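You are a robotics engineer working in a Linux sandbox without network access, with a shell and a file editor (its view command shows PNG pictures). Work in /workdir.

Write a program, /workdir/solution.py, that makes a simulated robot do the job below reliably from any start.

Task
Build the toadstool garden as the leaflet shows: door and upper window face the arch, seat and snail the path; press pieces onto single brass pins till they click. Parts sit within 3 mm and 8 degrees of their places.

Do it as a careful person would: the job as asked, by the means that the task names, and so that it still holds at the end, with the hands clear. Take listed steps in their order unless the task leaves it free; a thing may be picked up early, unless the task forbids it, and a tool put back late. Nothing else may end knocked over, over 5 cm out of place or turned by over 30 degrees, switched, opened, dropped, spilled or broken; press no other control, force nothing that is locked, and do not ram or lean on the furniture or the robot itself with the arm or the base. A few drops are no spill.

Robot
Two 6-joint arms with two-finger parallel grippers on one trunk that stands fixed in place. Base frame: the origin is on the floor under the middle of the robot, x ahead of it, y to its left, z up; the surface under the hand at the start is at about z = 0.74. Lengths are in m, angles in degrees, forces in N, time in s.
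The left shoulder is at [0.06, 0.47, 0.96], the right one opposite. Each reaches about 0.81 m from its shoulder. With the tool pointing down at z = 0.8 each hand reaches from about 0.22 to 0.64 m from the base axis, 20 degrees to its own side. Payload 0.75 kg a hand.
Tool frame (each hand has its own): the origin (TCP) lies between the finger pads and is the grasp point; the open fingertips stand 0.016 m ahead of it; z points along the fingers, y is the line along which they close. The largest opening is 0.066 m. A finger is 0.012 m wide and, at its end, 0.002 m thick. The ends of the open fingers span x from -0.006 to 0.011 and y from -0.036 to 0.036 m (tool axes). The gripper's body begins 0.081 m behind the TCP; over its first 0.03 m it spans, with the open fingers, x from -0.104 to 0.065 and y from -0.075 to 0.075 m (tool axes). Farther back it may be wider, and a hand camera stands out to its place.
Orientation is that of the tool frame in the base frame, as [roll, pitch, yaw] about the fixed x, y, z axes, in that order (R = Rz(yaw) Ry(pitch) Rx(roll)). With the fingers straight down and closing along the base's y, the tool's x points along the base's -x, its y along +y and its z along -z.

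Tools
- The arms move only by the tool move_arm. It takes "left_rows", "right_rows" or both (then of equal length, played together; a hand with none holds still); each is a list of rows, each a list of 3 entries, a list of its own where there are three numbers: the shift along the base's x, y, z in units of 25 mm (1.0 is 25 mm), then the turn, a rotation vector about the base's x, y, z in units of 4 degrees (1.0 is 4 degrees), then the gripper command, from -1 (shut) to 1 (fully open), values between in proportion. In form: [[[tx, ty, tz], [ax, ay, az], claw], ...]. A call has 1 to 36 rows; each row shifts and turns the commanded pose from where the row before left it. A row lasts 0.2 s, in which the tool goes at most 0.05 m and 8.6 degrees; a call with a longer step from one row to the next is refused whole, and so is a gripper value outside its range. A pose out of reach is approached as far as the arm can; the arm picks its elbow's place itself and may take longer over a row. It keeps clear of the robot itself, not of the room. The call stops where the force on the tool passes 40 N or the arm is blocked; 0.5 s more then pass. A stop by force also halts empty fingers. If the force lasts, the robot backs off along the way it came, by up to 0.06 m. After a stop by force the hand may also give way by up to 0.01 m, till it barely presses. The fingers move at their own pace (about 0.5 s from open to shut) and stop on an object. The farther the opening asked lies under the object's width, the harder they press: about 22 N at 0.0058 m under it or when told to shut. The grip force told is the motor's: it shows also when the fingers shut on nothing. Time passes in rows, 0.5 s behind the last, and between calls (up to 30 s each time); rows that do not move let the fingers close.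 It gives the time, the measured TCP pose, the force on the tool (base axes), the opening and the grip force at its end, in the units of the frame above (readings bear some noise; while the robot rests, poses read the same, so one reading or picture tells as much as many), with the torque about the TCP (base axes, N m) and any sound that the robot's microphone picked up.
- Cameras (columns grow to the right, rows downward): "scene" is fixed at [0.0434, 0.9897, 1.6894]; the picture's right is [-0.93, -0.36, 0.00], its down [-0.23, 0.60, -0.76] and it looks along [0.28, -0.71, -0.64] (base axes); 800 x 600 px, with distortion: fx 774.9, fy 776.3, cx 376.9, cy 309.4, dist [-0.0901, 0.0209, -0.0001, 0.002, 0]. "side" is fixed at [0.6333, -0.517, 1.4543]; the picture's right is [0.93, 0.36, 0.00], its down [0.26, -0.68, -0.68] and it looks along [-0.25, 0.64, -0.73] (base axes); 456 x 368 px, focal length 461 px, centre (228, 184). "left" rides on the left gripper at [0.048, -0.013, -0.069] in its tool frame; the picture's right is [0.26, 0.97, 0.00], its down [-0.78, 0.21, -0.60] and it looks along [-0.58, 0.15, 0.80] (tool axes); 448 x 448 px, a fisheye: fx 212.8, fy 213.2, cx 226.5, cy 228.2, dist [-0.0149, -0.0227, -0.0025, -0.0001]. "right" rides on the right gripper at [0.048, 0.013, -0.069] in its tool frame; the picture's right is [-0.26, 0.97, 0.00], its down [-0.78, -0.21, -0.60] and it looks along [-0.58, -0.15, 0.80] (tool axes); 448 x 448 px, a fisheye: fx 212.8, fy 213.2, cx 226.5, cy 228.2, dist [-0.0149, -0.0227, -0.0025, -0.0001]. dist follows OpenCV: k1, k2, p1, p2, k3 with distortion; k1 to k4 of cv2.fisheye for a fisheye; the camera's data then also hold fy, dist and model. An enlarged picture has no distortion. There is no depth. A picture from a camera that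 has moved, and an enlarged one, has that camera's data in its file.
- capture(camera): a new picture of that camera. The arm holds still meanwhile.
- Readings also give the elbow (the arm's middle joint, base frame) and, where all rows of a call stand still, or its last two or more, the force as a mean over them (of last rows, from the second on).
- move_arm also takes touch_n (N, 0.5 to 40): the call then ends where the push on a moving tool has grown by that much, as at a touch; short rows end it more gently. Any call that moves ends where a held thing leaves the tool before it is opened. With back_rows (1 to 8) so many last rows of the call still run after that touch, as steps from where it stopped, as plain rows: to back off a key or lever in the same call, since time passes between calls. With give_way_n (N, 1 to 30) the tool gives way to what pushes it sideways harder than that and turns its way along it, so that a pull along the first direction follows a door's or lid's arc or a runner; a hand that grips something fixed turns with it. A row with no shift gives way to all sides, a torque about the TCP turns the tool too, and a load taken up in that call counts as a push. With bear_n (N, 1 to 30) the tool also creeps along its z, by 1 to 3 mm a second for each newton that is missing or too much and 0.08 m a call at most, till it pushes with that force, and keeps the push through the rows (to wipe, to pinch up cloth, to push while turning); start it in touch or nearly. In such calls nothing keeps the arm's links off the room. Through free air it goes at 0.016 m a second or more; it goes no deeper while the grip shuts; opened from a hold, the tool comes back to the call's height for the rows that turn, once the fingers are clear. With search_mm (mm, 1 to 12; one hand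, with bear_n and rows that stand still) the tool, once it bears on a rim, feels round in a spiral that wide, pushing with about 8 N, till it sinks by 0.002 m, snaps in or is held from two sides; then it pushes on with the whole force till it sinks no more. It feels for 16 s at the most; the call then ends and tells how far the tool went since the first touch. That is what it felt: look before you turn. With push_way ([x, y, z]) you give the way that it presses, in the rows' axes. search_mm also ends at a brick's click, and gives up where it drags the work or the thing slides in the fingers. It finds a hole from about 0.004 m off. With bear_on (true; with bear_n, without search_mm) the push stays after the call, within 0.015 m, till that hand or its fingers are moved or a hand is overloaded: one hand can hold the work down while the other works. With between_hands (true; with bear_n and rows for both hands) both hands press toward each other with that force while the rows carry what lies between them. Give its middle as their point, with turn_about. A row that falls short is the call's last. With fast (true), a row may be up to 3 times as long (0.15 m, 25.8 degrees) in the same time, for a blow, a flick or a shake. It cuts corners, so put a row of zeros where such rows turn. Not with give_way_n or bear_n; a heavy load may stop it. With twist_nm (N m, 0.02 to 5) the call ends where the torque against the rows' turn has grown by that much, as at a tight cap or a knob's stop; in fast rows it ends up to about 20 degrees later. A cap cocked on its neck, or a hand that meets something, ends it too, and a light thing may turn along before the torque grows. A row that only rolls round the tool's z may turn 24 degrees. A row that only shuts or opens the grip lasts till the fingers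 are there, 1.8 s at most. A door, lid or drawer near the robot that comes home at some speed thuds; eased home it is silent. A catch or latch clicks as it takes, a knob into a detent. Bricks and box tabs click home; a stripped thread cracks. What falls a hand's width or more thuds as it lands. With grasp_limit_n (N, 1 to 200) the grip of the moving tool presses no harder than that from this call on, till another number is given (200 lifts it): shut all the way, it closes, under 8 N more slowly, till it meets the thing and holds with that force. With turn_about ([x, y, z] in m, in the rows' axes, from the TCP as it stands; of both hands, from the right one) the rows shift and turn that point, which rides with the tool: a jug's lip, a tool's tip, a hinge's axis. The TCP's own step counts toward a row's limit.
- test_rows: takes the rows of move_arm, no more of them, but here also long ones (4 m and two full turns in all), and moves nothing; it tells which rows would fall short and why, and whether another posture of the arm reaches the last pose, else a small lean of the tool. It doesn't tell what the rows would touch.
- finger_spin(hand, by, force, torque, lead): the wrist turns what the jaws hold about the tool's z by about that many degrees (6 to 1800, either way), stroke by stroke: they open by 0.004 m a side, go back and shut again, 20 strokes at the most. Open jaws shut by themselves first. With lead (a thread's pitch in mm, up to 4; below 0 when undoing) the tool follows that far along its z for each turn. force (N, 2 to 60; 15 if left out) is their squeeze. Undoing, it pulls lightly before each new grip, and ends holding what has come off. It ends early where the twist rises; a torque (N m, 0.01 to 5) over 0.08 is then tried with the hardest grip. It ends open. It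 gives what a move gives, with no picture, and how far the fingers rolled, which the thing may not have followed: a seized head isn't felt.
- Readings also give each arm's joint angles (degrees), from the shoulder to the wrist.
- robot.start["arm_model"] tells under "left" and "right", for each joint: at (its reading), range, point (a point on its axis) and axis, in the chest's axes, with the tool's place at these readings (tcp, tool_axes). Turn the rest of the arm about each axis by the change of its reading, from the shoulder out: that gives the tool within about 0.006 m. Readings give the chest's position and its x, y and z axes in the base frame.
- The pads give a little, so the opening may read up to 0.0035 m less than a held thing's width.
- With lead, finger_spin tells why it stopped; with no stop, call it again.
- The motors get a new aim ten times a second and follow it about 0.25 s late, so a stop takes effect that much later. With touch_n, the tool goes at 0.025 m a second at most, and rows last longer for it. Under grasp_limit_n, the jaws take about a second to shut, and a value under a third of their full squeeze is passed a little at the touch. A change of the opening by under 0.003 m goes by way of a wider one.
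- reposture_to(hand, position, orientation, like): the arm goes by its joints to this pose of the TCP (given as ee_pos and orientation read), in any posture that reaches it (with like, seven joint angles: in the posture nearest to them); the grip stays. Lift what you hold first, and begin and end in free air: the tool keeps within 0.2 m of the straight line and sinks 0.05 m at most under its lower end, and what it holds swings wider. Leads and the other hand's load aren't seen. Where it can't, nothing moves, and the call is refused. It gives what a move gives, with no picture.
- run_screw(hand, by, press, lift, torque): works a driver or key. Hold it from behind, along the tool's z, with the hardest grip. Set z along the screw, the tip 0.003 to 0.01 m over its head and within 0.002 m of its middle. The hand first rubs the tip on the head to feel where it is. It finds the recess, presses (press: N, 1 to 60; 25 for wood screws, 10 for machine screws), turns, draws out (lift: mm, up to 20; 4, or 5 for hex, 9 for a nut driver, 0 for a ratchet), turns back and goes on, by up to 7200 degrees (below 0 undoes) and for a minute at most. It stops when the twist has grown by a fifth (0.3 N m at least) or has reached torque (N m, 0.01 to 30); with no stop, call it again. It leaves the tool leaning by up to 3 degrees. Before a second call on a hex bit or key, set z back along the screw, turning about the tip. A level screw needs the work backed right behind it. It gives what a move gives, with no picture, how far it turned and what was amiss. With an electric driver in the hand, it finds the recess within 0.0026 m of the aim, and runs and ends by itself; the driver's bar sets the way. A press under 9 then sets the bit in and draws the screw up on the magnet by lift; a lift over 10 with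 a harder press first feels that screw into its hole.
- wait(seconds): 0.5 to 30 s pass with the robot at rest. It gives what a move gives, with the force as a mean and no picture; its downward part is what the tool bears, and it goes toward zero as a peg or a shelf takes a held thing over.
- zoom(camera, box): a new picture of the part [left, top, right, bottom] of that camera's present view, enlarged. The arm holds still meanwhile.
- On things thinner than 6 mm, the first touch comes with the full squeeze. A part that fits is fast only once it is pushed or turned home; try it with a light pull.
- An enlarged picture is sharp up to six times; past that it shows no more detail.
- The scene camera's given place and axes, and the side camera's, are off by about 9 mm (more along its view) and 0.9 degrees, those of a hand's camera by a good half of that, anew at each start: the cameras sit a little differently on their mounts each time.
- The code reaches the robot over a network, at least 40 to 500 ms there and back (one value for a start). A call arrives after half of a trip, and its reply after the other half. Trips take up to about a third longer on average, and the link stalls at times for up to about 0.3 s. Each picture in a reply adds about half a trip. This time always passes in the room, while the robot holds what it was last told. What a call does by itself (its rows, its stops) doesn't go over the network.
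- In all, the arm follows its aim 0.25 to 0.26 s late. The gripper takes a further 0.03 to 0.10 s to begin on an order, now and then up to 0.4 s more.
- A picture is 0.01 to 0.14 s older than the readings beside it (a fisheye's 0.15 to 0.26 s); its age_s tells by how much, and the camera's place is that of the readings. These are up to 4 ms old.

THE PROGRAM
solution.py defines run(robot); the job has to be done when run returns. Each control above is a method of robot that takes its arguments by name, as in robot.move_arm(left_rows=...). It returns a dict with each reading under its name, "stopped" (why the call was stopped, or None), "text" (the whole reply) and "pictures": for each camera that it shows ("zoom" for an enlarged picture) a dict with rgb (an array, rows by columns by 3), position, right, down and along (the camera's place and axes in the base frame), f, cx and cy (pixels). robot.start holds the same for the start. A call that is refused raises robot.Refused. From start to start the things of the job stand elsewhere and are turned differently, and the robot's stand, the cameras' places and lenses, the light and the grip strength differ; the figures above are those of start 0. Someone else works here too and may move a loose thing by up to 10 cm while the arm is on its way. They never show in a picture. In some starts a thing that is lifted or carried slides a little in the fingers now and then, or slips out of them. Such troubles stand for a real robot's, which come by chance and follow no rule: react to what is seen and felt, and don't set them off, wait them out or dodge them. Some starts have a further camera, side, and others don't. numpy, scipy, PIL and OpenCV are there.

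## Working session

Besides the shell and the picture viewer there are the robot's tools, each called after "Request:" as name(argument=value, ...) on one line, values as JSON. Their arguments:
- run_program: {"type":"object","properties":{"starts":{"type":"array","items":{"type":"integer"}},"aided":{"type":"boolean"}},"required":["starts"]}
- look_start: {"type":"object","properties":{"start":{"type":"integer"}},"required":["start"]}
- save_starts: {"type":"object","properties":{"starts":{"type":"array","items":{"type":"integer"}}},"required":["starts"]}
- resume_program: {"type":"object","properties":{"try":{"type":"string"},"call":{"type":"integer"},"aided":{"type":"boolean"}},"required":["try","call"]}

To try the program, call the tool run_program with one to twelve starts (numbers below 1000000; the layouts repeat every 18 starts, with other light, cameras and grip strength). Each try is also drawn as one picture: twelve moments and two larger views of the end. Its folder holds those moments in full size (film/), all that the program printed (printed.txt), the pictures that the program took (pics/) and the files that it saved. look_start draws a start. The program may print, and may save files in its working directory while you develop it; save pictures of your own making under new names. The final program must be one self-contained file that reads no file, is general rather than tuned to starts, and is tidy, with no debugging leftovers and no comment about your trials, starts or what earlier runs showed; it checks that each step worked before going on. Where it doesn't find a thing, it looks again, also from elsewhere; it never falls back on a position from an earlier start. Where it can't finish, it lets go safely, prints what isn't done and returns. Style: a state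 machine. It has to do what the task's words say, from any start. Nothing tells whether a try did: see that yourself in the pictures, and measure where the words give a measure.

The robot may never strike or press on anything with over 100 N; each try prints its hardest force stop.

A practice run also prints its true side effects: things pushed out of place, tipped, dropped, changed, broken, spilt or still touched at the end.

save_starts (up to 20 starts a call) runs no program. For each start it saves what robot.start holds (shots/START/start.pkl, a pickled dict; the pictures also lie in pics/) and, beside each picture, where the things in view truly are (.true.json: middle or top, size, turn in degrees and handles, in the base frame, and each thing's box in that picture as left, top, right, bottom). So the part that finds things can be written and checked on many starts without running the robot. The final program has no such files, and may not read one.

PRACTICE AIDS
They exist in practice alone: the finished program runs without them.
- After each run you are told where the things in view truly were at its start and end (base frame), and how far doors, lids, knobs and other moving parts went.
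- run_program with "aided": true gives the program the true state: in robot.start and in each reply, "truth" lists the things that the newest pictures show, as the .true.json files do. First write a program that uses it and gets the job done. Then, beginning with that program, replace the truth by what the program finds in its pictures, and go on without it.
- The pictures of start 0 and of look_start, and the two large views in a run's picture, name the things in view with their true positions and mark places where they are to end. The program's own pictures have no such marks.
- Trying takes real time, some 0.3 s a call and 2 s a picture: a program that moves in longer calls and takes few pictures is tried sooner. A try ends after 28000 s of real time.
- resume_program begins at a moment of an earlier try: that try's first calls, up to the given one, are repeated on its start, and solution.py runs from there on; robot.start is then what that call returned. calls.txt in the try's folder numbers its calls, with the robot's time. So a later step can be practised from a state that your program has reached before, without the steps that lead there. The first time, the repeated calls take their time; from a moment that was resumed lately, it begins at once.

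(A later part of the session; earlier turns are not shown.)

```bash
cd /workdir && cat src/k_job.py
```

```text
# ---------------------------------------------------------------- the job

TABLE_HEIGHT = 0.74
# Calibration views: towards the shoulder, across, distance; then turn, slant, dip and roll in degrees.
CALIBRATION_VIEWS = [
    (0.03, 0.04, 0.2, 50, 30, 8, 0), (0.03, 0, 0.36, 20, 56, 10, 0), (0.03, 0.02, 0.2, 0, 52, 10, 0),
    (0.05, 0, 0.19, -45, 40, 14, 0), (0.03, -0.04, 0.22, -80, 25, 5, 0), (0.05, 0, 0.36, -15, 40, 14, 20),
    (0.05, 0, 0.19, 0, 15, 10, 30), (-0.03, 0, 0.2, 0, 30, 16, -30), (0.05, 0, 0.22, 85, 25, 8, 0)]
SURVEY_SPOTS = [(0.32, 0.3), (0.33, 0.1), (0.34, -0.08), (0.5, -0.14), (0.5, 0.14),
                (0.66, -0.06), (0.67, 0.1), (0.65, 0.29), (0.49, 0.33)]
# Where to aim beside a pin, try after try.
PROBES = np.array([(0, 0, 0), (0, 0, 0), (1.2, 0, 0), (-0.6, 1, 0), (-0.6, -1, 0)]) * MM
MOST_TROUBLES = 12
EMPTY = 1.5 * MM    # fingers that are nearer than this hold nothing
SURVEY_TURNS = (0, 40, -40)
ON_TABLE = np.array([20 * MM, 20 * MM, 1 * MM, 0.3 * DEG, 0.3 * DEG, 5 * DEG])
SEATED = np.array([1 * MM, 1 * MM, 3 * MM, 3 * DEG, 3 * DEG, 3 * DEG])
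STACKED = np.array([1.5 * MM, 1.5 * MM, 0.5 * MM, 0.7 * DEG, 0.7 * DEG, 1 * DEG])


def standing(kind):
    """How far a standing piece may be from where it was seen before."""
    return np.array([5 * MM, 5 * MM, 0.5 * MM, 0.01 * DEG, 0.01 * DEG, (6 if kind.period else 0.01) * DEG])


class Job:
    """The state machine. Each state is a method that returns the next one."""

    def __init__(self, robot):
        self.arms = tuple(Arm(robot, side) for side in ("left", "right"))
        self.base = self.lawn = None
        self.calibrated = False
        self.table = TABLE_HEIGHT
        self.clutter = np.full(CELLS[::-1], TABLE_HEIGHT + 0.06, np.float32)
        self.loose = []
        self.built = {}         # slot: the piece's pose on the base
        self.arm = self.arms[0]     # the arm that is out; the other is parked
        self.move = None        # the move under way
        self.held = None        # the piece's pose in the tool's frame
        self.tries = self.replans = self.surveys = self.troubles = 0
        self.fruitless = 0      # surveys since a piece was last picked up
        self.stale = True       # things may have changed since the last survey

    # ---- getting about

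    def pieces(self):
        return self.loose + [Piece(slot.kind, self.base @ place) for slot, place in self.built.items()]

    def room(self, without=None):
        points = [apply(piece.place, piece.kind.skin) for piece in self.pieces() if piece is not without]
        if self.base is not None:
            points.append(apply(self.base, BASE_SKIN))
        return Room(heights_of(points), self.clutter, self.table)

    def planner(self, piece, holding=None):
        return Planner(self.room(piece), self.arms, piece, holding)

    def use(self, arm):
        """Parks the other arm if it is out."""
        if self.arm is not arm:
            self.go(self.arm.parked)
        self.arm = arm

    def load(self):
        """Points of what the hand holds, in the tool's frame."""
        return [] if self.held is None else [apply(self.held, self.move.piece.kind.skin[::5])]

    def hand_and_load(self):
        return np.vstack([hand_points(self.arm.opening), *self.load()])

    def go(self, tool, opening=None):
        self.arm.travel(self.arm.within_reach(tool), self.room(), self.load(), opening)

    def look(self, point, distance, half_angle, turn=0, slant=15, dip=12, roll=0):
        """A picture of a point from about the wished direction, or None if the arm cannot get there."""
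        for share, extra in itertools.product((1, 0.75, 0.5, 0.25, 0), range(slant, 64, 3)):
            heading = self.arm.bearing(point) + share * turn * DEG
            tool = self.arm.viewpoint(point, distance, heading, extra * DEG, dip * DEG) @ upright(0, 0, 0, roll * DEG)
            if self.arm.reaches(tool) and tool[2, 3] > self.table + 0.095:
                self.go(tool, FULL_OPENING)
                return self.arm.snap(point, half_angle * DEG)
        return None

    def nearest_arm(self, point):
        return min(self.arms, key=lambda arm: norm(point - arm.shoulder))

    # ---- states: getting to know the arms and the table

    def start(self):
        for arm in self.arms:
            arm.reposture(arm.parked)
        return self.find_base

    def find_base(self):
        """Looks for the lawn and maps its grass."""
        height = TABLE_HEIGHT + LAWN_HEIGHT
        for x, y in ((0.47, 0.03), (0.47, -0.15), (0.47, 0.2), (0.33, 0), (0.62, 0)):
            point = np.array([x, y, height])
            self.use(self.nearest_arm(point))
            wide = self.look(point, 0.38, 34)
            for patch in green_patches(wide, height) if wide else ():
                if self.map_lawn(patch[:3, 3]):
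                    return self.calibrate
        raise Trouble("the garden base was not found")

    def whole_lawn(self, point):
        """A picture of the whole base, which also sets the camera's white balance."""
        picture = self.look(point, 0.32, 26)
        if picture is None or greenish(picture.rgb).mean() < 0.1:
            return None
        change = GRASS / np.median(picture.rgb[greenish(picture.rgb)], 0)
        self.arm.gain = self.arm.gain * change
        picture.rgb *= change.astype(np.float32)
        return picture

    def map_lawn(self, point):
        self.use(self.nearest_arm(point))
        picture = self.whole_lawn(point)
        for patch in green_patches(picture, point[2]) if picture else ():
            rough = fit_shape([picture], LAWN, patch, FREE, (24, 12, 6, 3)).place
            fit = max((fit_shape([picture], BASE, rough @ upright(0, 0, 0, yaw), FREE, (4, 3, 2, 2))
                       for yaw in (0, math.pi)), key=lambda fit: fit.support)
            log('ref', fit.support)  # DEV
            if fit.support > 0.55:
                self.lawn = Lawn(picture, fit.place)
                self.base = upright(*fit.place[:2, 3], point[2], yaw_of(fit.place))
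                return True
        return False

    def calibrate(self):
        """Looks at the lawn from many sides with each arm and fits the arms' errors."""
        sightings, seen, middle = [], self.base, self.base[:3, 3]
        for arm in sorted(self.arms, key=lambda arm: arm is not self.arm):
            self.use(arm)
            toward = rot((0, 0, arm.bearing(middle) + math.pi))
            for view in [None] + CALIBRATION_VIEWS:
                picture = (self.look(middle + toward @ (*view[:2], 0), view[2], min(22, 4.6 / view[2]), *view[3:])
                           if view else self.whole_lawn(middle))
                found = picture and self.lawn.locate(picture, seen)
                if found is not None:
                    seen = found
                    sightings.append((arm, arm.read_joints, inv(seen) @ picture.place))
        self.base, misfit = calibrate(sightings, self.base)
        log('cal', misfit, len(sightings), self.base[:3, 3] / MM, yaw_of(self.base) / DEG)  # DEV
        keep('cal', self.base, {arm.side: (arm.offsets, arm.mount, arm.gain, arm.root) for arm in self.arms})  # DEV
        if misfit > 1.6 or len(sightings) < 16:
            for arm in self.arms:
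                arm.offsets, arm.mount, arm.root = np.zeros(6), arm.told_mount, np.eye(4)
            raise Trouble("the views of the lawn do not agree")
        self.table, self.calibrated = self.base[2, 3] - LAWN_HEIGHT, True
        return self.survey

    def survey(self):
        """Looks over the whole table: where the base and the loose pieces are, and what else stands there."""
        pictures, turn = [], SURVEY_TURNS[self.surveys % len(SURVEY_TURNS)]
        self.surveys, self.fruitless, self.stale = self.surveys + 1, self.fruitless + 1, False
        for arm in sorted(self.arms, key=lambda arm: arm is not self.arm):
            self.use(arm)
            pictures += [self.look(np.array([x, y * arm.sign, self.table + 0.01]), 0.33, 24, turn, slant=27)
                         for x, y in SURVEY_SPOTS]
        pictures = [picture for picture in pictures if picture]
        self.relocate_base(pictures)
        self.list_loose(pictures)
        known = [(piece.kind.shape, piece.place) for piece in self.pieces()] + [(PLINTH, self.base)]
        self.clutter = carve_clutter(pictures, self.table, known)
        log('survey', len(self.loose), [(p.kind.name[:4], *(p.place[:2, 3] / MM).round().astype(int).tolist(), round(yaw_of(p.place) / DEG)) for p in self.loose])  # DEV
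        keep('survey', [(p.kind.name, p.place) for p in self.loose], self.base, {LEAFLET.index(s): p for s, p in self.built.items()})  # DEV
        return self.choose

    def relocate_base(self, pictures):
        for picture in sorted(pictures, key=lambda picture: -greenish(picture.rgb).mean())[:4]:
            patches = [patch @ upright(0, 0, 0, yaw) for patch in green_patches(picture, self.base[2, 3])
                       for yaw in (0, math.pi)]
            for guess in [self.base] + patches:
                found = self.lawn.locate(picture, guess, ON_TABLE)
                if found is not None:
                    self.base = upright(*found[:2, 3], self.table + LAWN_HEIGHT, yaw_of(found))
                    return
        raise Trouble("the garden base was not seen")

    def list_loose(self, pictures):
        """Keeps the pieces that stand where they were and looks for the others."""
        earlier, self.loose = self.loose, []
        for piece in earlier:
            fit = fit_shape(best_views(pictures, piece.core), piece.kind.shape, piece.place, UPRIGHT, (4, 2))
            if fit.support > 0.6 and norm(gap(piece.place, fit.place)[:3]) < 3 * MM:
                self.loose.append(piece)
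        for level, kind in itertools.product((self.table, self.base[2, 3]), KINDS):
            count = sum(slot.kind is kind for slot in LEAFLET) - sum(piece.kind is kind for piece in self.pieces())
            if count > 0:
                self.loose += find_standing(pictures, kind, level, count, self.pieces())
        for piece in self.loose:
            if not piece.turn_seen:
                piece.place, piece.turn_seen = turn_by_marks(pictures, piece.kind, piece.place)

    # ---- states: one piece after another

    def choose(self):
        """Chooses the next piece and the way to bring it to its place."""
        missing = [slot for slot in LEAFLET if slot not in self.built]
        if not missing:
            return self.finish
        due = [slot for slot in missing if slot.step == missing[0].step]
        for kind in dict.fromkeys(slot.kind for slot in due):
            if self.begin(self.plan([slot for slot in due if slot.kind is kind])):
                return self.approach
        if self.fruitless and self.begin(self.make_room({slot.kind for slot in due})):
            return self.approach
        if self.fruitless > len(SURVEY_TURNS):
            return self.finish
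        raise Trouble("no way was found to fetch the " + due[0].kind.name)

    def begin(self, move):
        """Makes a move the one under way, if it is possible."""
        if move.cost == math.inf:
            return False
        self.move, move.own = move, inv(self.base) @ move.place
        self.use(move.grasp.arm)
        g = move.grasp; log('ITEM' if self.held is None else 'REPLAN', move.piece.kind.name, move.slot.spot if move.slot else f'aside {move.place[:2, 3] / MM}', 'from', move.piece.place[:2, 3] / MM, g.arm.side, g.spot / MM, 'tilt', g.after.tilt / DEG, 'cost', move.cost)  # DEV
        return True

    def plan(self, slots):
        """The best move straight to one of these slots, or to a spot from where it is easier."""
        planners = [self.planner(piece) for piece in self.loose if piece.kind is slots[0].kind]
        goals = [self.base @ slot.place for slot in slots]
        move = cheapest(planner.direct(slot, goal) for planner in planners if planner.piece.turn_seen
                        for slot, goal in zip(slots, goals))
        if move.cost > 9:
            for planner in planners:
                piece = planner.piece
                detour = planner.detour(goals[0], lambda place: piece.turn_seen or place[0, 1] > 0.85)
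                if detour.cost + 5 + 10 * piece.detours < move.cost:
                    move = detour
        return move

    def make_room(self, kinds):
        """A move that takes a neighbour away from a piece of these kinds."""
        for piece in (piece for piece in self.loose if piece.kind in kinds):
            def distance(place):
                return norm(place[:2, 3] - piece.place[:2, 3])
            for other in sorted(self.loose, key=lambda other: distance(other.place)):
                if other is not piece and distance(other.place) < 0.15 and other.detours < 2:
                    move = self.planner(other).detour(wanted=lambda place: distance(place) > 0.17)
                    if move.cost < math.inf:
                        return move
        return Move()

    def approach(self):
        """Takes a close look at the piece from just above it."""
        arm, piece, stance = self.arm, self.move.piece, self.move.grasp.before
        self.go(raised(piece.place @ stance.tool, self.headroom(piece.place)), stance.opening(PICK_MARGIN))
        picture = arm.snap(piece.core, 22 * DEG)
        rough = sweep([picture], piece.kind.shape, [piece.place], 6 * MM)
        fit = fit_shape([picture], piece.kind.shape, rough, standing(piece.kind), (8, 4, 2, 2))
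        keep('look', piece.kind.name, fit.place); log('  look', fit.support, six(gap(piece.place, fit.place)))  # DEV
        if fit.support < 0.4:
            self.loose.remove(piece)
            raise Trouble("the " + piece.kind.name + " is not where it was")
        change, piece.place = gap(piece.place, fit.place), fit.place
        return self.pick if norm(change[:2]) < 4 * MM and abs(change[5]) < 8 * DEG else self.choose

    def headroom(self, place):
        """How far the hand has to rise from its grasp to clear the piece."""
        top = apply(place, self.move.piece.kind.skin)[:, 2].max()
        return top - apply(place, self.move.grasp.spot)[2] + 0.024

    def pick(self):
        arm, piece, grasp = self.arm, self.move.piece, self.move.grasp
        tool = piece.place @ grasp.before.tool
        if not arm.descend(tool, PAD, 1.2 * MM):
            raise Trouble("the hand does not get down to the " + piece.kind.name)
        log('  down', six(gap(tool, arm.tool)))  # DEV
        arm.set_fingers(0)
        log('  shut', arm.opening / MM, grasp.width / MM, six(gap(tool, arm.tool)))  # DEV
        if abs(arm.opening + MM - grasp.width) > 3 * MM:
            arm.set_fingers(grasp.before.opening(PICK_MARGIN))
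            raise Trouble("the fingers missed the " + piece.kind.name)
        self.held = inv(arm.tool) @ tool @ inv(grasp.after.tool)
        self.held[1, 3] -= apply(self.held, grasp.spot)[1]
        self.loose.remove(piece)
        self.tries = self.replans = self.fruitless = 0
        arm.clicked = False
        arm.slide(raised(arm.tool, 0.012))
        return self.carry

    def holding(self, place, height=0.0):
        """The tool's pose that holds the piece at some height over a place."""
        return raised(place, height) @ inv(self.held)

    def height(self):
        """How high the held piece is over its place."""
        return (self.arm.tool @ self.held)[2, 3] - self.move.place[2, 3]

    def carry(self):
        """Brings the piece over its place, clear of everything there."""
        move = self.move
        points = apply(self.holding(move.place), self.hand_and_load())
        self.go(self.holding(move.place, max(self.room().lift_needed(points), move.piece.kind.depth + 0.014)))
        if not self.take_aim((1.5, 0.4, 1.5, 2, 3, 3)):
            return self.replan
        return self.insert if move.slot else self.set_down

    def take_aim(self, spread):
        """One picture tells how the piece lies in the fingers and where its place is. Is all still much as planned?"""
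        arm, move, kind = self.arm, self.move, self.move.piece.kind
        if arm.opening < EMPTY:
            raise Trouble("the " + kind.name + " has slipped out")
        planned, place = self.holding(move.place), arm.tool @ self.held
        picture = arm.snap(apply(place, (0, 0, max(0.75 * kind.height - 0.02, 0))), 28 * DEG)
        fit = fit_held(picture, kind, arm.tool, place, spread)
        if fit.support < 0.75:
            slipped = find_slipped(picture, kind, arm.tool, self.held)
            fit = slipped if slipped.support > fit.support + 0.1 else fit
        pad = lambda h: h @ pose(move.grasp.spot); keep('held', kind.name, fit.place); log('  held', fit.support, fit.length, six(gap(pad(self.held), pad(inv(arm.tool) @ fit.place))), arm.opening / MM)  # DEV
        if fit.support > 0.3:
            self.held = inv(arm.tool) @ fit.place
        if move.slot and not (self.find_place(picture) and fit.support > 0.3) and self.height() > kind.depth:
            raise Trouble("the " + kind.name + " or its place cannot be made out")
        if not kind.period:
            turn = upright(0, 0, 0, yaw_of(inv(move.place) @ planned @ self.held))
            move.place, move.own = move.place @ turn, move.own @ turn
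        change = gap(planned, self.holding(move.place))
        return norm(change[:3]) < 6 * MM and norm(change[3:]) < 6 * DEG

    def find_place(self, picture):
        """Corrects the piece's place by the lawn, and by the part of the house that it goes onto, if they show."""
        move, under = self.move, UNDER.get(self.move.slot)
        base = self.lawn.locate(picture, self.base, ON_TABLE)
        log('  lawn', None if base is None else six(gap(move.place, base @ move.own))); keep('lawn', base, move.own)  # DEV
        seen = base is not None
        if seen:
            self.base = upright(*base[:2, 3], self.base[2, 3], yaw_of(base))
        place = (base if seen else self.base) @ move.own
        if under:
            expected = place @ inv(move.own) @ self.built[under]
            hiding = [(move.piece.kind.shape, place if self.held is None else self.arm.tool @ self.held)]
            fit = fit_shape([picture], under.kind.shape, expected, STACKED, (8, 4, 2, 2), hiding)
            log('  under', fit.support, fit.length, six(gap(place, fit.place @ inv(expected) @ place)))  # DEV
            if fit.support > 0.55:
                seen, place[:3, 3] = True, apply(fit.place @ inv(expected), place[:3, 3])
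        if seen:
            move.place = upright(*place[:3, 3], yaw_of(place))
        return seen

    def insert(self):
        """Lowers the piece onto its pins, or lifts it for another try if it stays on top of them."""
        arm, move, depth = self.arm, self.move, self.move.piece.kind.depth
        arm.slide(self.holding(move.place, depth + 0.011))
        if not self.take_aim((1, 0.3, 1, 1, 2, 1)):
            return self.replan
        foot = self.held[:3, 3]
        place = pose(PROBES[self.tries]) @ move.place
        arm.descend(self.holding(place, depth + 0.5 * MM), foot, 0.5 * MM)
        log('  over', six(gap(place, arm.tool @ self.held)))  # DEV
        for height in np.array([depth - MM, depth - 2.5 * MM, depth - 4.5 * MM, MM]):
            guided = self.height() < depth - 3 * MM
            arm.steer(raised(arm.tool, height - self.height()) if guided else self.holding(place, height), foot, True)
            if self.height() > height + 2 * MM:
                break
        log('  in', six(gap(place, arm.tool @ self.held)), arm.clicked)  # DEV
        for force in (2, 4, 6):
            if self.height() > depth - 3 * MM:
                arm.press(foot, force)
                log('  feel', force, six(gap(place, arm.tool @ self.held)), arm.clicked)  # DEV
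        return self.press if self.height() < depth - 3 * MM else self.retry

    def press(self):
        """Presses the piece home, till it clicks if it goes onto a single brass pin."""
        arm, kind = self.arm, self.move.piece.kind
        for force in (4, 7, 10, 14, 18) if kind.clicks else (2, 4, 7, 10):
            if not arm.clicked:
                arm.press(self.held[:3, 3], force)
                log('  press', force, six(gap(self.move.place, arm.tool @ self.held)), arm.clicked)  # DEV
            if not kind.clicks and self.height() < 1.2 * MM:
                break
        arm.press(self.held[:3, 3], 2)
        if not arm.clicked:
            self.take_aim((1, 0.3, 1, 1, 3, 1))
        log(' SEATED', kind.name, self.tries, six(gap(self.move.place, arm.tool @ self.held)), arm.clicked)  # DEV
        seated = arm.clicked if kind.clicks else self.height() < 2.2 * MM
        return self.release if seated else self.retry

    def retry(self):
        """Lifts the piece off its pins for another try."""
        self.tries += 1
        log('  RETRY')  # DEV
        self.arm.press(self.held[:3, 3], 0)
        self.arm.slide(raised(self.arm.tool, self.move.piece.kind.depth + 0.016 - self.height()), 3 * MM)
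        if self.tries == len(PROBES):
            raise Trouble("the " + self.move.piece.kind.name + " does not go into its place")
        return self.insert

    def set_down(self):
        """Stands the piece on a free spot; one that hangs askew is rocked onto its foot."""
        arm, move, foot = self.arm, self.move, self.held[:3, 3]
        arm.slide(self.holding(move.place, 0.012))
        arm.descend(self.holding(move.place, 1.5 * MM), foot, 1.5 * MM)
        stood = rocked_upright(move.piece.kind, move.place)
        start, pads = self.holding(move.place, -1.2 * MM), apply(inv(self.held), PAD)
        way = apply(stood, pads) - apply(move.place, pads)
        for share in np.linspace(0, 1, int(norm(way) / (3 * MM)) + 1):
            arm.steer(pose(share * way) @ start, PAD, touching=True)
        arm.press(PAD, 0)
        move.place = pose(np.r_[(arm.tool[:2, 3] - start[:2, 3] - way[:2]), 0]) @ stood
        return self.release

    def release(self):
        """Opens the fingers as wide as there is room for and draws them straight up."""
        arm, move, room = self.arm, self.move, self.room()
        openings = [move.grasp.after.opening(margin) for margin in (7 * MM, 4.5 * MM, DROP_MARGIN)]
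        self.held, move.piece.place = None, move.place
        move.piece.detours += 1
        self.loose.append(move.piece)
        arm.set_fingers(next((opening for opening in openings
                              if room.crowding(apply(arm.tool, hand_points(opening))) < 3), openings[-1]))
        top = arm.within_reach(raised(arm.tool, self.headroom(move.place)))
        arm.slide(top)
        log('  left', six(gap(top, arm.tool)))  # DEV
        if move.slot:
            return self.check
        return self.survey if self.stale or not move.piece.turn_seen else self.choose

    def check(self):
        """Makes sure that the piece has stayed in its place."""
        arm, move, kind = self.arm, self.move, self.move.piece.kind
        picture = arm.snap(apply(move.place, kind.core * 0.7), 26 * DEG)
        self.find_place(picture)
        freedom = SEATED * (1, 1, 1, 1, 1, 1 if kind.period else 0.001)
        fit = fit_shape([picture], kind.shape, move.place, freedom, (12, 6, 3, 2))
        keep('check', kind.name, fit.place); log(' CHECK', kind.name, fit.support, six(gap(move.place, fit.place)))  # DEV
        off = gap(move.place, fit.place)
        home = arm.clicked if kind.clicks else norm(off[:2]) < 3 * MM and off[2] < 3 * MM and norm(off[3:]) < 6 * DEG
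        if fit.support < 0.3 or not home:
            raise Trouble("the " + kind.name + " has not stayed in its place")
        self.loose.remove(move.piece)
        self.built[move.slot] = move.own
        return self.choose

    # ---- states: troubles and the end

    def after(self, trouble):
        """The state that follows a trouble."""
        print("trouble:", trouble)
        log('TROUBLE', trouble)  # DEV
        self.troubles += 1
        self.stale = True
        if self.troubles > MOST_TROUBLES + 6:
            return self.report
        if self.held is not None and self.arm.opening > EMPTY and self.troubles < MOST_TROUBLES + 3:
            return self.put_aside
        return self.let_go

    def let_go(self):
        """Opens shut fingers, after lowering what they hold as far as it safely goes."""
        arm, points, self.held = self.arm, self.hand_and_load(), None
        if arm.claw == claw_for(0) and arm.opening > EMPTY:
            arm.slide(raised(arm.tool, min(self.room().lift_needed(apply(arm.tool, points)) - PASSING_HEIGHT, 0)))
            arm.set_fingers(min(arm.opening + 2 * PICK_MARGIN, FULL_OPENING))
        if self.troubles > MOST_TROUBLES:
            return self.finish
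        return self.survey if self.calibrated else self.start

    def holder(self, held):
        """A planner for the piece in the hand, if it lay there like this."""
        grasp = self.move.grasp
        return self.planner(self.move.piece, replace(grasp, after=grasp.after.shifted(inv(held))))

    def replan(self):
        """The piece has shifted in the fingers, or the base has moved: looks for a new way into the slot."""
        slot = self.move.slot
        self.replans += 1
        if self.replans > 4:
            raise Trouble("the " + self.move.piece.kind.name + " does not stay put in the fingers")
        move = self.holder(self.held).direct(slot, self.base @ slot.place) if slot else Move()
        return self.carry if move.cost < 20 and self.begin(move) else self.put_aside

    def put_aside(self):
        """Finds a spot to stand the piece on, as nearly upright as the hand can hold it."""
        kind = self.move.piece.kind
        up = self.held[:3, 2]
        askew = math.atan2(-up[0], -up[2]) - self.move.grasp.after.tilt
        for share in np.linspace(0, 1, 5):
            held = swung(self.held, -share * askew)
            move = self.holder(held).detour()
            if move.cost < math.inf:
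                move.place = resting(kind, move.place @ inv(held) @ self.held, move.place[2, 3])
                self.begin(move)
                return self.carry
        raise Trouble("no spot was found for the " + kind.name)

    def finish(self):
        self.go(self.arm.parked)
        return self.report

    def report(self):
        missing = [slot.kind.name for slot in LEAFLET if slot not in self.built]
        print("not in place: " + ", ".join(missing) if missing else "the garden is built")


def run(robot):
    job = Job(robot)
    state = job.start
    while state:
        try:
            state = state()
        except (Trouble, robot.Refused) as trouble:
            state = job.after(trouble)
```

Request:
run_program(starts=[44,45,46,47,48,49,50,51], aided=true)

```text
start 44: the program ran to its end; ended at 964 s after 747 calls; force stops 0; side effects: none; picture: runs/019_start44/film.png
truly, at the start (base frame, m): garden base middle [0.47, -0.099, 0.753], turned -89.0 degrees; picket fence middle [0.542, -0.284, 0.755], turned -153.0 degrees; picket fence middle [0.605, -0.135, 0.755], turned -176.0 degrees; picket fence middle [0.68, -0.268, 0.755], turned 84.0 degrees; picket fence middle [0.723, -0.301, 0.755], turned -50.0 degrees; rose arch middle [0.594, -0.203, 0.768], turned -75.0 degrees; blue garden seat middle [0.586, -0.341, 0.755], turned -130.0 degrees; orange snail middle [0.486, -0.277, 0.756], turned 51.0 degrees; battery tea light middle [0.292, 0.161, 0.757], turned -133.0 degrees; lower cottage storey middle [0.397, 0.143, 0.763], turned -67.0 degrees; upper cottage storey middle [0.485, 0.142, 0.767], turned -110.0 degrees; red cottage roof middle [0.585, 0.13, 0.771], turned -92.0 degrees; stone well middle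 [0.357, -0.252, 0.75], turned -85.0 degrees; tiny yellow toadstool middle [0.427, -0.266, 0.758], turned -28.0 degrees; tiny purple toadstool middle [0.326, -0.172, 0.758], turned -133.0 degrees; tiny orange toadstool middle [0.282, -0.25, 0.758], turned 111.0 degrees
truly, at the end (base frame, m): garden base middle [0.47, -0.1, 0.753], turned -89.0 degrees; picket fence middle [0.399, -0.156, 0.773], turned -89.0 degrees; picket fence middle [0.397, -0.046, 0.773], turned -89.0 degrees; picket fence middle [0.436, -0.207, 0.773], turned -179.0 degrees; picket fence middle [0.431, 0.006, 0.773], turned 0.0 degrees; rose arch middle [0.398, -0.101, 0.786], turned -89.0 degrees; blue garden seat middle [0.437, -0.133, 0.773], turned -179.0 degrees; orange snail middle [0.489, -0.196, 0.774], turned -89.0 degrees; battery tea light middle [0.502, -0.1, 0.775], turned -57.0 degrees; lower cottage storey middle [0.502, -0.098, 0.781], turned -88.0 degrees; upper cottage storey middle [0.502, -0.099, 0.824], turned -90.0 degrees; red cottage roof middle [0.502, -0.099, 0.872], turned -156.0 degrees; stone well middle [0.437, -0.173, 0.768], turned -25.0 degrees; tiny yellow toadstool middle [0.478, -0.027, 0.776], turned -73.0 degrees; tiny purple toadstool middle [0.432, -0.03, 0.776], turned -96.0 degrees; tiny orange toadstool middle [0.479, -0.154, 0.776], turned 74.0 degrees
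the garden is built
cpu 60 shots 134 MB 354

start 45: the program ran to its end; ended at 1500 s after 924 calls; force stops 0; side effects: none; picture: runs/019_start45/film.png
truly, at the start (base frame, m): garden base middle [0.487, 0.029, 0.753], turned -91.0 degrees; picket fence middle [0.636, -0.174, 0.755], turned 133.0 degrees; picket fence middle [0.666, -0.268, 0.755], turned -4.0 degrees; picket fence middle [0.572, -0.173, 0.755], turned 78.0 degrees; picket fence middle [0.295, -0.042, 0.755], turned -167.0 degrees; rose arch middle [0.52, -0.203, 0.768], turned -97.0 degrees; blue garden seat middle [0.317, -0.089, 0.755], turned 160.0 degrees; orange snail middle [0.352, -0.029, 0.756], turned 7.0 degrees; battery tea light middle [0.311, 0.178, 0.757], turned -77.0 degrees; lower cottage storey middle [0.392, 0.223, 0.763], turned -172.0 degrees; upper cottage storey middle [0.648, 0.039, 0.767], turned -15.0 degrees; red cottage roof middle [0.603, 0.245, 0.771], turned 165.0 degrees; stone well middle [0.433, -0.233, 0.75], turned -1.0 degrees; tiny yellow toadstool middle [0.404, -0.18, 0.758], turned -163.0 degrees; tiny purple toadstool middle [0.355, -0.261, 0.758], turned -136.0 degrees; tiny orange toadstool middle [0.282, 0.115, 0.758], turned 80.0 degrees
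truly, at the end (base frame, m): garden base middle [0.487, 0.029, 0.753], turned -91.0 degrees; picket fence middle [0.45, -0.076, 0.773], turned 179.0 degrees; picket fence middle [0.453, 0.135, 0.773], turned 180.0 degrees; picket fence middle [0.416, -0.025, 0.773], turned 88.0 degrees; picket fence middle [0.417, 0.085, 0.773], turned 89.0 degrees; rose arch middle [0.416, 0.03, 0.786], turned -92.0 degrees; blue garden seat middle [0.454, -0.004, 0.773], turned 178.0 degrees; orange snail middle [0.503, -0.068, 0.774], turned -91.0 degrees; battery tea light middle [0.52, 0.028, 0.775], turned -123.0 degrees; lower cottage storey middle [0.518, 0.029, 0.781], turned -91.0 degrees; upper cottage storey middle [0.648, 0.039, 0.767], turned -15.0 degrees; red cottage roof middle [0.603, 0.245, 0.771], turned 165.0 degrees; stone well middle [0.452, -0.044, 0.768], turned 11.0 degrees; tiny yellow toadstool middle [0.498, 0.101, 0.776], turned -99.0 degrees; tiny purple toadstool middle [0.452, 0.099, 0.776], turned -173.0 degrees; tiny orange toadstool middle [0.495, -0.026, 0.776], turned 159.0 degrees
trouble: no way was found to fetch the fence
trouble: no way was found to fetch the upper storey
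trouble: no way was found to fetch the upper storey
trouble: no way was found to fetch the upper storey
trouble: no way was found to fetch the upper storey
not in place: upper storey, roof, small cap
cpu 76 shots 214 MB 350

start 46: the program ran to its end; ended at 904 s after 784 calls; force stops 0; side effects: none; picture: runs/019_start46/film.png
truly, at the start (base frame, m): garden base middle [0.482, -0.088, 0.753], turned -90.0 degrees; picket fence middle [0.509, -0.318, 0.755], turned -105.0 degrees; picket fence middle [0.423, -0.258, 0.755], turned 13.0 degrees; picket fence middle [0.32, -0.272, 0.755], turned -53.0 degrees; picket fence middle [0.605, -0.162, 0.755], turned 128.0 degrees; rose arch middle [0.546, -0.304, 0.768], turned -91.0 degrees; blue garden seat middle [0.594, -0.345, 0.755], turned 129.0 degrees; orange snail middle [0.292, -0.003, 0.756], turned 14.0 degrees; battery tea light middle [0.326, -0.069, 0.757], turned 159.0 degrees; lower cottage storey middle [0.389, 0.119, 0.763], turned -83.0 degrees; upper cottage storey middle [0.482, 0.116, 0.767], turned -98.0 degrees; red cottage roof middle [0.587, 0.139, 0.771], turned -88.0 degrees; stone well middle [0.276, 0.054, 0.75], turned 3.0 degrees; tiny yellow toadstool middle [0.274, -0.141, 0.758], turned 120.0 degrees; tiny purple toadstool middle [0.291, -0.198, 0.758], turned 33.0 degrees; tiny orange toadstool middle [0.326, -0.336, 0.758], turned 174.0 degrees
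truly, at the end (base frame, m): garden base middle [0.482, -0.088, 0.753], turned -90.0 degrees; picket fence middle [0.41, -0.034, 0.773], turned -90.0 degrees; picket fence middle [0.446, -0.194, 0.773], turned 0.0 degrees; picket fence middle [0.41, -0.144, 0.773], turned -90.0 degrees; picket fence middle [0.446, 0.018, 0.773], turned 180.0 degrees; rose arch middle [0.41, -0.089, 0.786], turned -90.0 degrees; blue garden seat middle [0.448, -0.122, 0.773], turned 180.0 degrees; orange snail middle [0.499, -0.185, 0.774], turned -90.0 degrees; battery tea light middle [0.514, -0.088, 0.775], turned -174.0 degrees; lower cottage storey middle [0.514, -0.089, 0.781], turned -89.0 degrees; upper cottage storey middle [0.514, -0.089, 0.824], turned -98.0 degrees; red cottage roof middle [0.514, -0.09, 0.872], turned -134.0 degrees; stone well middle [0.448, -0.161, 0.768], turned 10.0 degrees; tiny yellow toadstool middle [0.492, -0.016, 0.776], turned 16.0 degrees; tiny purple toadstool middle [0.446, -0.018, 0.776], turned 17.0 degrees; tiny orange toadstool middle [0.49, -0.143, 0.776], turned 111.0 degrees
trouble: the tree or its place cannot be made out
the garden is built
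cpu 65 shots 148 MB 355

start 47: the program ran to its end; ended at 971 s after 737 calls; force stops 0; side effects: none; picture: runs/019_start47/film.png
truly, at the start (base frame, m): garden base middle [0.482, 0.112, 0.753], turned -90.0 degrees; picket fence middle [0.583, -0.14, 0.755], turned -18.0 degrees; picket fence middle [0.6, 0.216, 0.755], turned -100.0 degrees; picket fence middle [0.488, -0.123, 0.755], turned 110.0 degrees; picket fence middle [0.638, 0.105, 0.755], turned 90.0 degrees; rose arch middle [0.557, -0.076, 0.768], turned -79.0 degrees; blue garden seat middle [0.653, -0.074, 0.755], turned -179.0 degrees; orange snail middle [0.438, -0.055, 0.756], turned 91.0 degrees; battery tea light middle [0.286, 0.133, 0.757], turned -168.0 degrees; lower cottage storey middle [0.412, 0.32, 0.763], turned -73.0 degrees; upper cottage storey middle [0.533, 0.307, 0.767], turned -98.0 degrees; red cottage roof middle [0.653, 0.315, 0.771], turned -86.0 degrees; stone well middle [0.289, 0.06, 0.75], turned 59.0 degrees; tiny yellow toadstool middle [0.308, -0.043, 0.758], turned 88.0 degrees; tiny purple toadstool middle [0.363, 0.064, 0.758], turned 83.0 degrees; tiny orange toadstool middle [0.297, 0.202, 0.758], turned -56.0 degrees
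truly, at the end (base frame, m): garden base middle [0.482, 0.112, 0.753], turned -90.0 degrees; picket fence middle [0.411, 0.057, 0.773], turned 90.0 degrees; picket fence middle [0.411, 0.168, 0.773], turned -90.0 degrees; picket fence middle [0.446, 0.006, 0.773], turned 180.0 degrees; picket fence middle [0.446, 0.218, 0.773], turned 0.0 degrees; rose arch middle [0.411, 0.112, 0.786], turned -90.0 degrees; blue garden seat middle [0.449, 0.08, 0.773], turned 179.0 degrees; orange snail middle [0.498, 0.015, 0.774], turned -90.0 degrees; battery tea light middle [0.513, 0.112, 0.775], turned -51.0 degrees; lower cottage storey middle [0.515, 0.112, 0.781], turned -89.0 degrees; upper cottage storey middle [0.514, 0.112, 0.824], turned -86.0 degrees; red cottage roof middle [0.514, 0.112, 0.872], turned -115.0 degrees; stone well middle [0.448, 0.039, 0.768], turned 34.0 degrees; tiny yellow toadstool middle [0.492, 0.184, 0.776], turned 121.0 degrees; tiny purple toadstool middle [0.446, 0.182, 0.776], turned 10.0 degrees; tiny orange toadstool middle [0.49, 0.057, 0.776], turned 21.0 degrees
the garden is built
cpu 62 shots 131 MB 348

start 48: the program ran to its end; ended at 884 s after 433 calls; force stops 0; side effects: garden fence on the floor; picture: runs/019_start48/film.png
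truly, at the start (base frame, m): garden base middle [0.512, -0.039, 0.753], turned -86.0 degrees; picket fence middle [0.687, -0.158, 0.755], turned 135.0 degrees; picket fence middle [0.519, -0.221, 0.755], turned -40.0 degrees; picket fence middle [0.571, -0.283, 0.755], turned -33.0 degrees; picket fence middle [0.355, -0.192, 0.755], turned -116.0 degrees; rose arch middle [0.569, -0.214, 0.768], turned -82.0 degrees; blue garden seat middle [0.421, -0.29, 0.755], turned -148.0 degrees; orange snail middle [0.343, -0.271, 0.756], turned 111.0 degrees; battery tea light middle [0.425, 0.219, 0.757], turned -105.0 degrees; lower cottage storey middle [0.44, 0.142, 0.763], turned -81.0 degrees; upper cottage storey middle [0.539, 0.192, 0.767], turned -115.0 degrees; red cottage roof middle [0.643, 0.173, 0.771], turned -85.0 degrees; stone well middle [0.343, -0.117, 0.75], turned -141.0 degrees; tiny yellow toadstool middle [0.618, -0.207, 0.758], turned -145.0 degrees; tiny purple toadstool middle [0.416, -0.222, 0.758], turned -105.0 degrees; tiny orange toadstool middle [0.664, -0.049, 0.758], turned 140.0 degrees
truly, at the end (base frame, m): garden base middle [0.512, -0.039, 0.753], turned -86.0 degrees; picket fence middle [0.282, -0.084, 0.015], turned -102.0 degrees; picket fence middle [0.437, 0.01, 0.773], turned 94.0 degrees; picket fence middle [0.483, -0.148, 0.773], turned -177.0 degrees; picket fence middle [0.445, -0.099, 0.773], turned -86.0 degrees; rose arch middle [0.441, -0.045, 0.786], turned -87.0 degrees; blue garden seat middle [0.421, -0.29, 0.755], turned -148.0 degrees; orange snail middle [0.343, -0.271, 0.756], turned 111.0 degrees; battery tea light middle [0.425, 0.219, 0.757], turned -105.0 degrees; lower cottage storey middle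 [0.44, 0.142, 0.763], turned -81.0 degrees; upper cottage storey middle [0.539, 0.192, 0.767], turned -115.0 degrees; red cottage roof middle [0.643, 0.173, 0.771], turned -85.0 degrees; stone well middle [0.343, -0.117, 0.75], turned -141.0 degrees; tiny yellow toadstool middle [0.618, -0.207, 0.758], turned -145.0 degrees; tiny purple toadstool middle [0.416, -0.222, 0.758], turned -105.0 degrees; tiny orange toadstool middle [0.664, -0.049, 0.758], turned 140.0 degrees
trouble: the fence is not where it was
trouble: no way was found to fetch the fence
trouble: no way was found to fetch the fence
trouble: no way was found to fetch the fence
trouble: no way was found to fetch the fence
not in place: fence, snail, seat, lamp, well, orange toadstool, purple toadstool, yellow toadstool, tea light, tree, tree, lower storey, upper storey, roof, small cap
cpu 57 shots 153 MB 350

start 49: the program ran to its end; ended at 1493 s after 882 calls; force stops 0; side effects: none; picture: runs/019_start49/film.png
truly, at the start (base frame, m): garden base middle [0.479, -0.103, 0.753], turned -90.0 degrees; picket fence middle [0.516, -0.335, 0.755], turned -52.0 degrees; picket fence middle [0.355, -0.292, 0.755], turned -130.0 degrees; picket fence middle [0.621, -0.01, 0.755], turned 50.0 degrees; picket fence middle [0.623, -0.151, 0.755], turned 107.0 degrees; rose arch middle [0.616, -0.267, 0.768], turned -106.0 degrees; blue garden seat middle [0.756, -0.342, 0.755], turned -6.0 degrees; orange snail middle [0.611, -0.354, 0.756], turned -20.0 degrees; battery tea light middle [0.338, 0.018, 0.757], turned 7.0 degrees; lower cottage storey middle [0.405, 0.097, 0.763], turned -75.0 degrees; upper cottage storey middle [0.485, 0.142, 0.767], turned -110.0 degrees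; red cottage roof middle [0.582, 0.112, 0.771], turned -90.0 degrees; stone well middle [0.298, -0.333, 0.75], turned 117.0 degrees; tiny yellow toadstool middle [0.278, -0.054, 0.758], turned -95.0 degrees; tiny purple toadstool middle [0.462, -0.305, 0.758], turned -178.0 degrees; tiny orange toadstool middle [0.278, -0.147, 0.758], turned -57.0 degrees
truly, at the end (base frame, m): garden base middle [0.479, -0.103, 0.753], turned -90.0 degrees; picket fence middle [0.408, -0.048, 0.773], turned -91.0 degrees; picket fence middle [0.407, -0.158, 0.773], turned -90.0 degrees; picket fence middle [0.443, 0.003, 0.773], turned 2.0 degrees; picket fence middle [0.443, -0.209, 0.773], turned 180.0 degrees; rose arch middle [0.408, -0.102, 0.786], turned -90.0 degrees; blue garden seat middle [0.446, -0.136, 0.773], turned 180.0 degrees; orange snail middle [0.496, -0.2, 0.774], turned -90.0 degrees; battery tea light middle [0.512, -0.103, 0.775], turned -5.0 degrees; lower cottage storey middle [0.51, -0.102, 0.781], turned -90.0 degrees; upper cottage storey middle [0.51, -0.103, 0.824], turned -92.0 degrees; red cottage roof middle [0.511, -0.103, 0.872], turned -76.0 degrees; stone well middle [0.445, -0.176, 0.768], turned -174.0 degrees; tiny yellow toadstool middle [0.489, -0.031, 0.776], turned -157.0 degrees; tiny purple toadstool middle [0.443, -0.033, 0.776], turned -132.0 degrees; tiny orange toadstool middle [0.487, -0.158, 0.776], turned 98.0 degrees
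trouble: the fingers missed the lamp
trouble: the fingers missed the lamp
trouble: the fingers missed the lamp
the garden is built
cpu 76 shots 189 MB 357

start 50: the program ran to its end; ended at 1185 s after 873 calls; force stops 0; side effects: none; picture: runs/019_start50/film.png
truly, at the start (base frame, m): garden base middle [0.482, -0.088, 0.753], turned -90.0 degrees; picket fence middle [0.309, -0.157, 0.755], turned 32.0 degrees; picket fence middle [0.291, -0.359, 0.755], turned -83.0 degrees; picket fence middle [0.327, -0.225, 0.755], turned 164.0 degrees; picket fence middle [0.576, -0.327, 0.755], turned 103.0 degrees; rose arch middle [0.52, -0.254, 0.768], turned -53.0 degrees; blue garden seat middle [0.448, -0.258, 0.755], turned 84.0 degrees; orange snail middle [0.621, -0.096, 0.756], turned -125.0 degrees; battery tea light middle [0.373, -0.292, 0.757], turned -99.0 degrees; lower cottage storey middle [0.318, 0.158, 0.763], turned 153.0 degrees; upper cottage storey middle [0.468, 0.104, 0.767], turned -108.0 degrees; red cottage roof middle [0.619, 0.131, 0.771], turned -90.0 degrees; stone well middle [0.628, -0.148, 0.75], turned 74.0 degrees; tiny yellow toadstool middle [0.607, -0.233, 0.758], turned -94.0 degrees; tiny purple toadstool middle [0.296, -0.105, 0.758], turned -156.0 degrees; tiny orange toadstool middle [0.289, -0.299, 0.758], turned 145.0 degrees
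truly, at the end (base frame, m): garden base middle [0.481, -0.089, 0.753], turned -90.0 degrees; picket fence middle [0.41, -0.144, 0.773], turned 90.0 degrees; picket fence middle [0.445, -0.195, 0.773], turned 180.0 degrees; picket fence middle [0.445, 0.018, 0.773], turned 0.0 degrees; picket fence middle [0.41, -0.034, 0.773], turned 89.0 degrees; rose arch middle [0.41, -0.089, 0.786], turned 91.0 degrees; blue garden seat middle [0.448, -0.122, 0.773], turned -179.0 degrees; orange snail middle [0.498, -0.184, 0.774], turned -90.0 degrees; battery tea light middle [0.513, -0.089, 0.775], turned -144.0 degrees; lower cottage storey middle [0.318, 0.158, 0.763], turned 153.0 degrees; upper cottage storey middle [0.468, 0.104, 0.767], turned -108.0 degrees; red cottage roof middle [0.619, 0.131, 0.771], turned -90.0 degrees; stone well middle [0.447, -0.162, 0.768], turned -57.0 degrees; tiny yellow toadstool middle [0.491, -0.016, 0.776], turned -93.0 degrees; tiny purple toadstool middle [0.445, -0.019, 0.776], turned -127.0 degrees; tiny orange toadstool middle [0.489, -0.143, 0.776], turned 76.0 degrees
trouble: the fingers missed the lamp
trouble: the fingers missed the lamp
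trouble: the arm was stopped: stopped in row 5 (right hand): the held thing left the tool; the commanded pose is now the measured one
trouble: no way was found to fetch the tree
trouble: no way was found to fetch the tree
trouble: no way was found to fetch the tree
trouble: no way was found to fetch the tree
not in place: tree, lower storey, upper storey, roof, small cap
cpu 70 shots 236 MB 351

start 51: the program ran to its end; ended at 1002 s after 766 calls; force stops 0; side effects: none; picture: runs/019_start51/film.png
truly, at the start (base frame, m): garden base middle [0.479, 0.022, 0.753], turned -91.0 degrees; picket fence middle [0.575, -0.239, 0.755], turned 113.0 degrees; picket fence middle [0.62, -0.138, 0.755], turned -90.0 degrees; picket fence middle [0.341, 0.011, 0.755], turned 44.0 degrees; picket fence middle [0.295, -0.126, 0.755], turned 90.0 degrees; rose arch middle [0.513, -0.151, 0.768], turned -78.0 degrees; blue garden seat middle [0.334, -0.15, 0.755], turned -69.0 degrees; orange snail middle [0.433, -0.138, 0.756], turned -174.0 degrees; battery tea light middle [0.322, 0.169, 0.757], turned -87.0 degrees; lower cottage storey middle [0.407, 0.197, 0.763], turned -75.0 degrees; upper cottage storey middle [0.474, 0.274, 0.767], turned -101.0 degrees; red cottage roof middle [0.626, 0.228, 0.771], turned -87.0 degrees; stone well middle [0.525, -0.228, 0.75], turned 145.0 degrees; tiny yellow toadstool middle [0.646, -0.199, 0.758], turned 83.0 degrees; tiny purple toadstool middle [0.578, -0.156, 0.758], turned -84.0 degrees; tiny orange toadstool middle [0.424, -0.193, 0.758], turned 169.0 degrees
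truly, at the end (base frame, m): garden base middle [0.479, 0.022, 0.753], turned -91.0 degrees; picket fence middle [0.408, 0.077, 0.773], turned 89.0 degrees; picket fence middle [0.444, 0.128, 0.773], turned -1.0 degrees; picket fence middle [0.407, -0.033, 0.773], turned 90.0 degrees; picket fence middle [0.441, -0.084, 0.773], turned 0.0 degrees; rose arch middle [0.407, 0.022, 0.786], turned -91.0 degrees; blue garden seat middle [0.445, -0.01, 0.773], turned 180.0 degrees; orange snail middle [0.494, -0.075, 0.774], turned -91.0 degrees; battery tea light middle [0.511, 0.021, 0.775], turned -44.0 degrees; lower cottage storey middle [0.407, 0.197, 0.763], turned -75.0 degrees; upper cottage storey middle [0.474, 0.274, 0.767], turned -101.0 degrees; red cottage roof middle [0.626, 0.228, 0.771], turned -87.0 degrees; stone well middle [0.444, -0.051, 0.768], turned -141.0 degrees; tiny yellow toadstool middle [0.489, 0.094, 0.776], turned 177.0 degrees; tiny purple toadstool middle [0.443, 0.092, 0.776], turned 28.0 degrees; tiny orange toadstool middle [0.486, -0.033, 0.776], turned -86.0 degrees
trouble: no way was found to fetch the tree
trouble: no way was found to fetch the tree
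trouble: no way was found to fetch the tree
trouble: no way was found to fetch the tree
not in place: tree, lower storey, upper storey, roof, small cap
cpu 61 shots 182 MB 348
```

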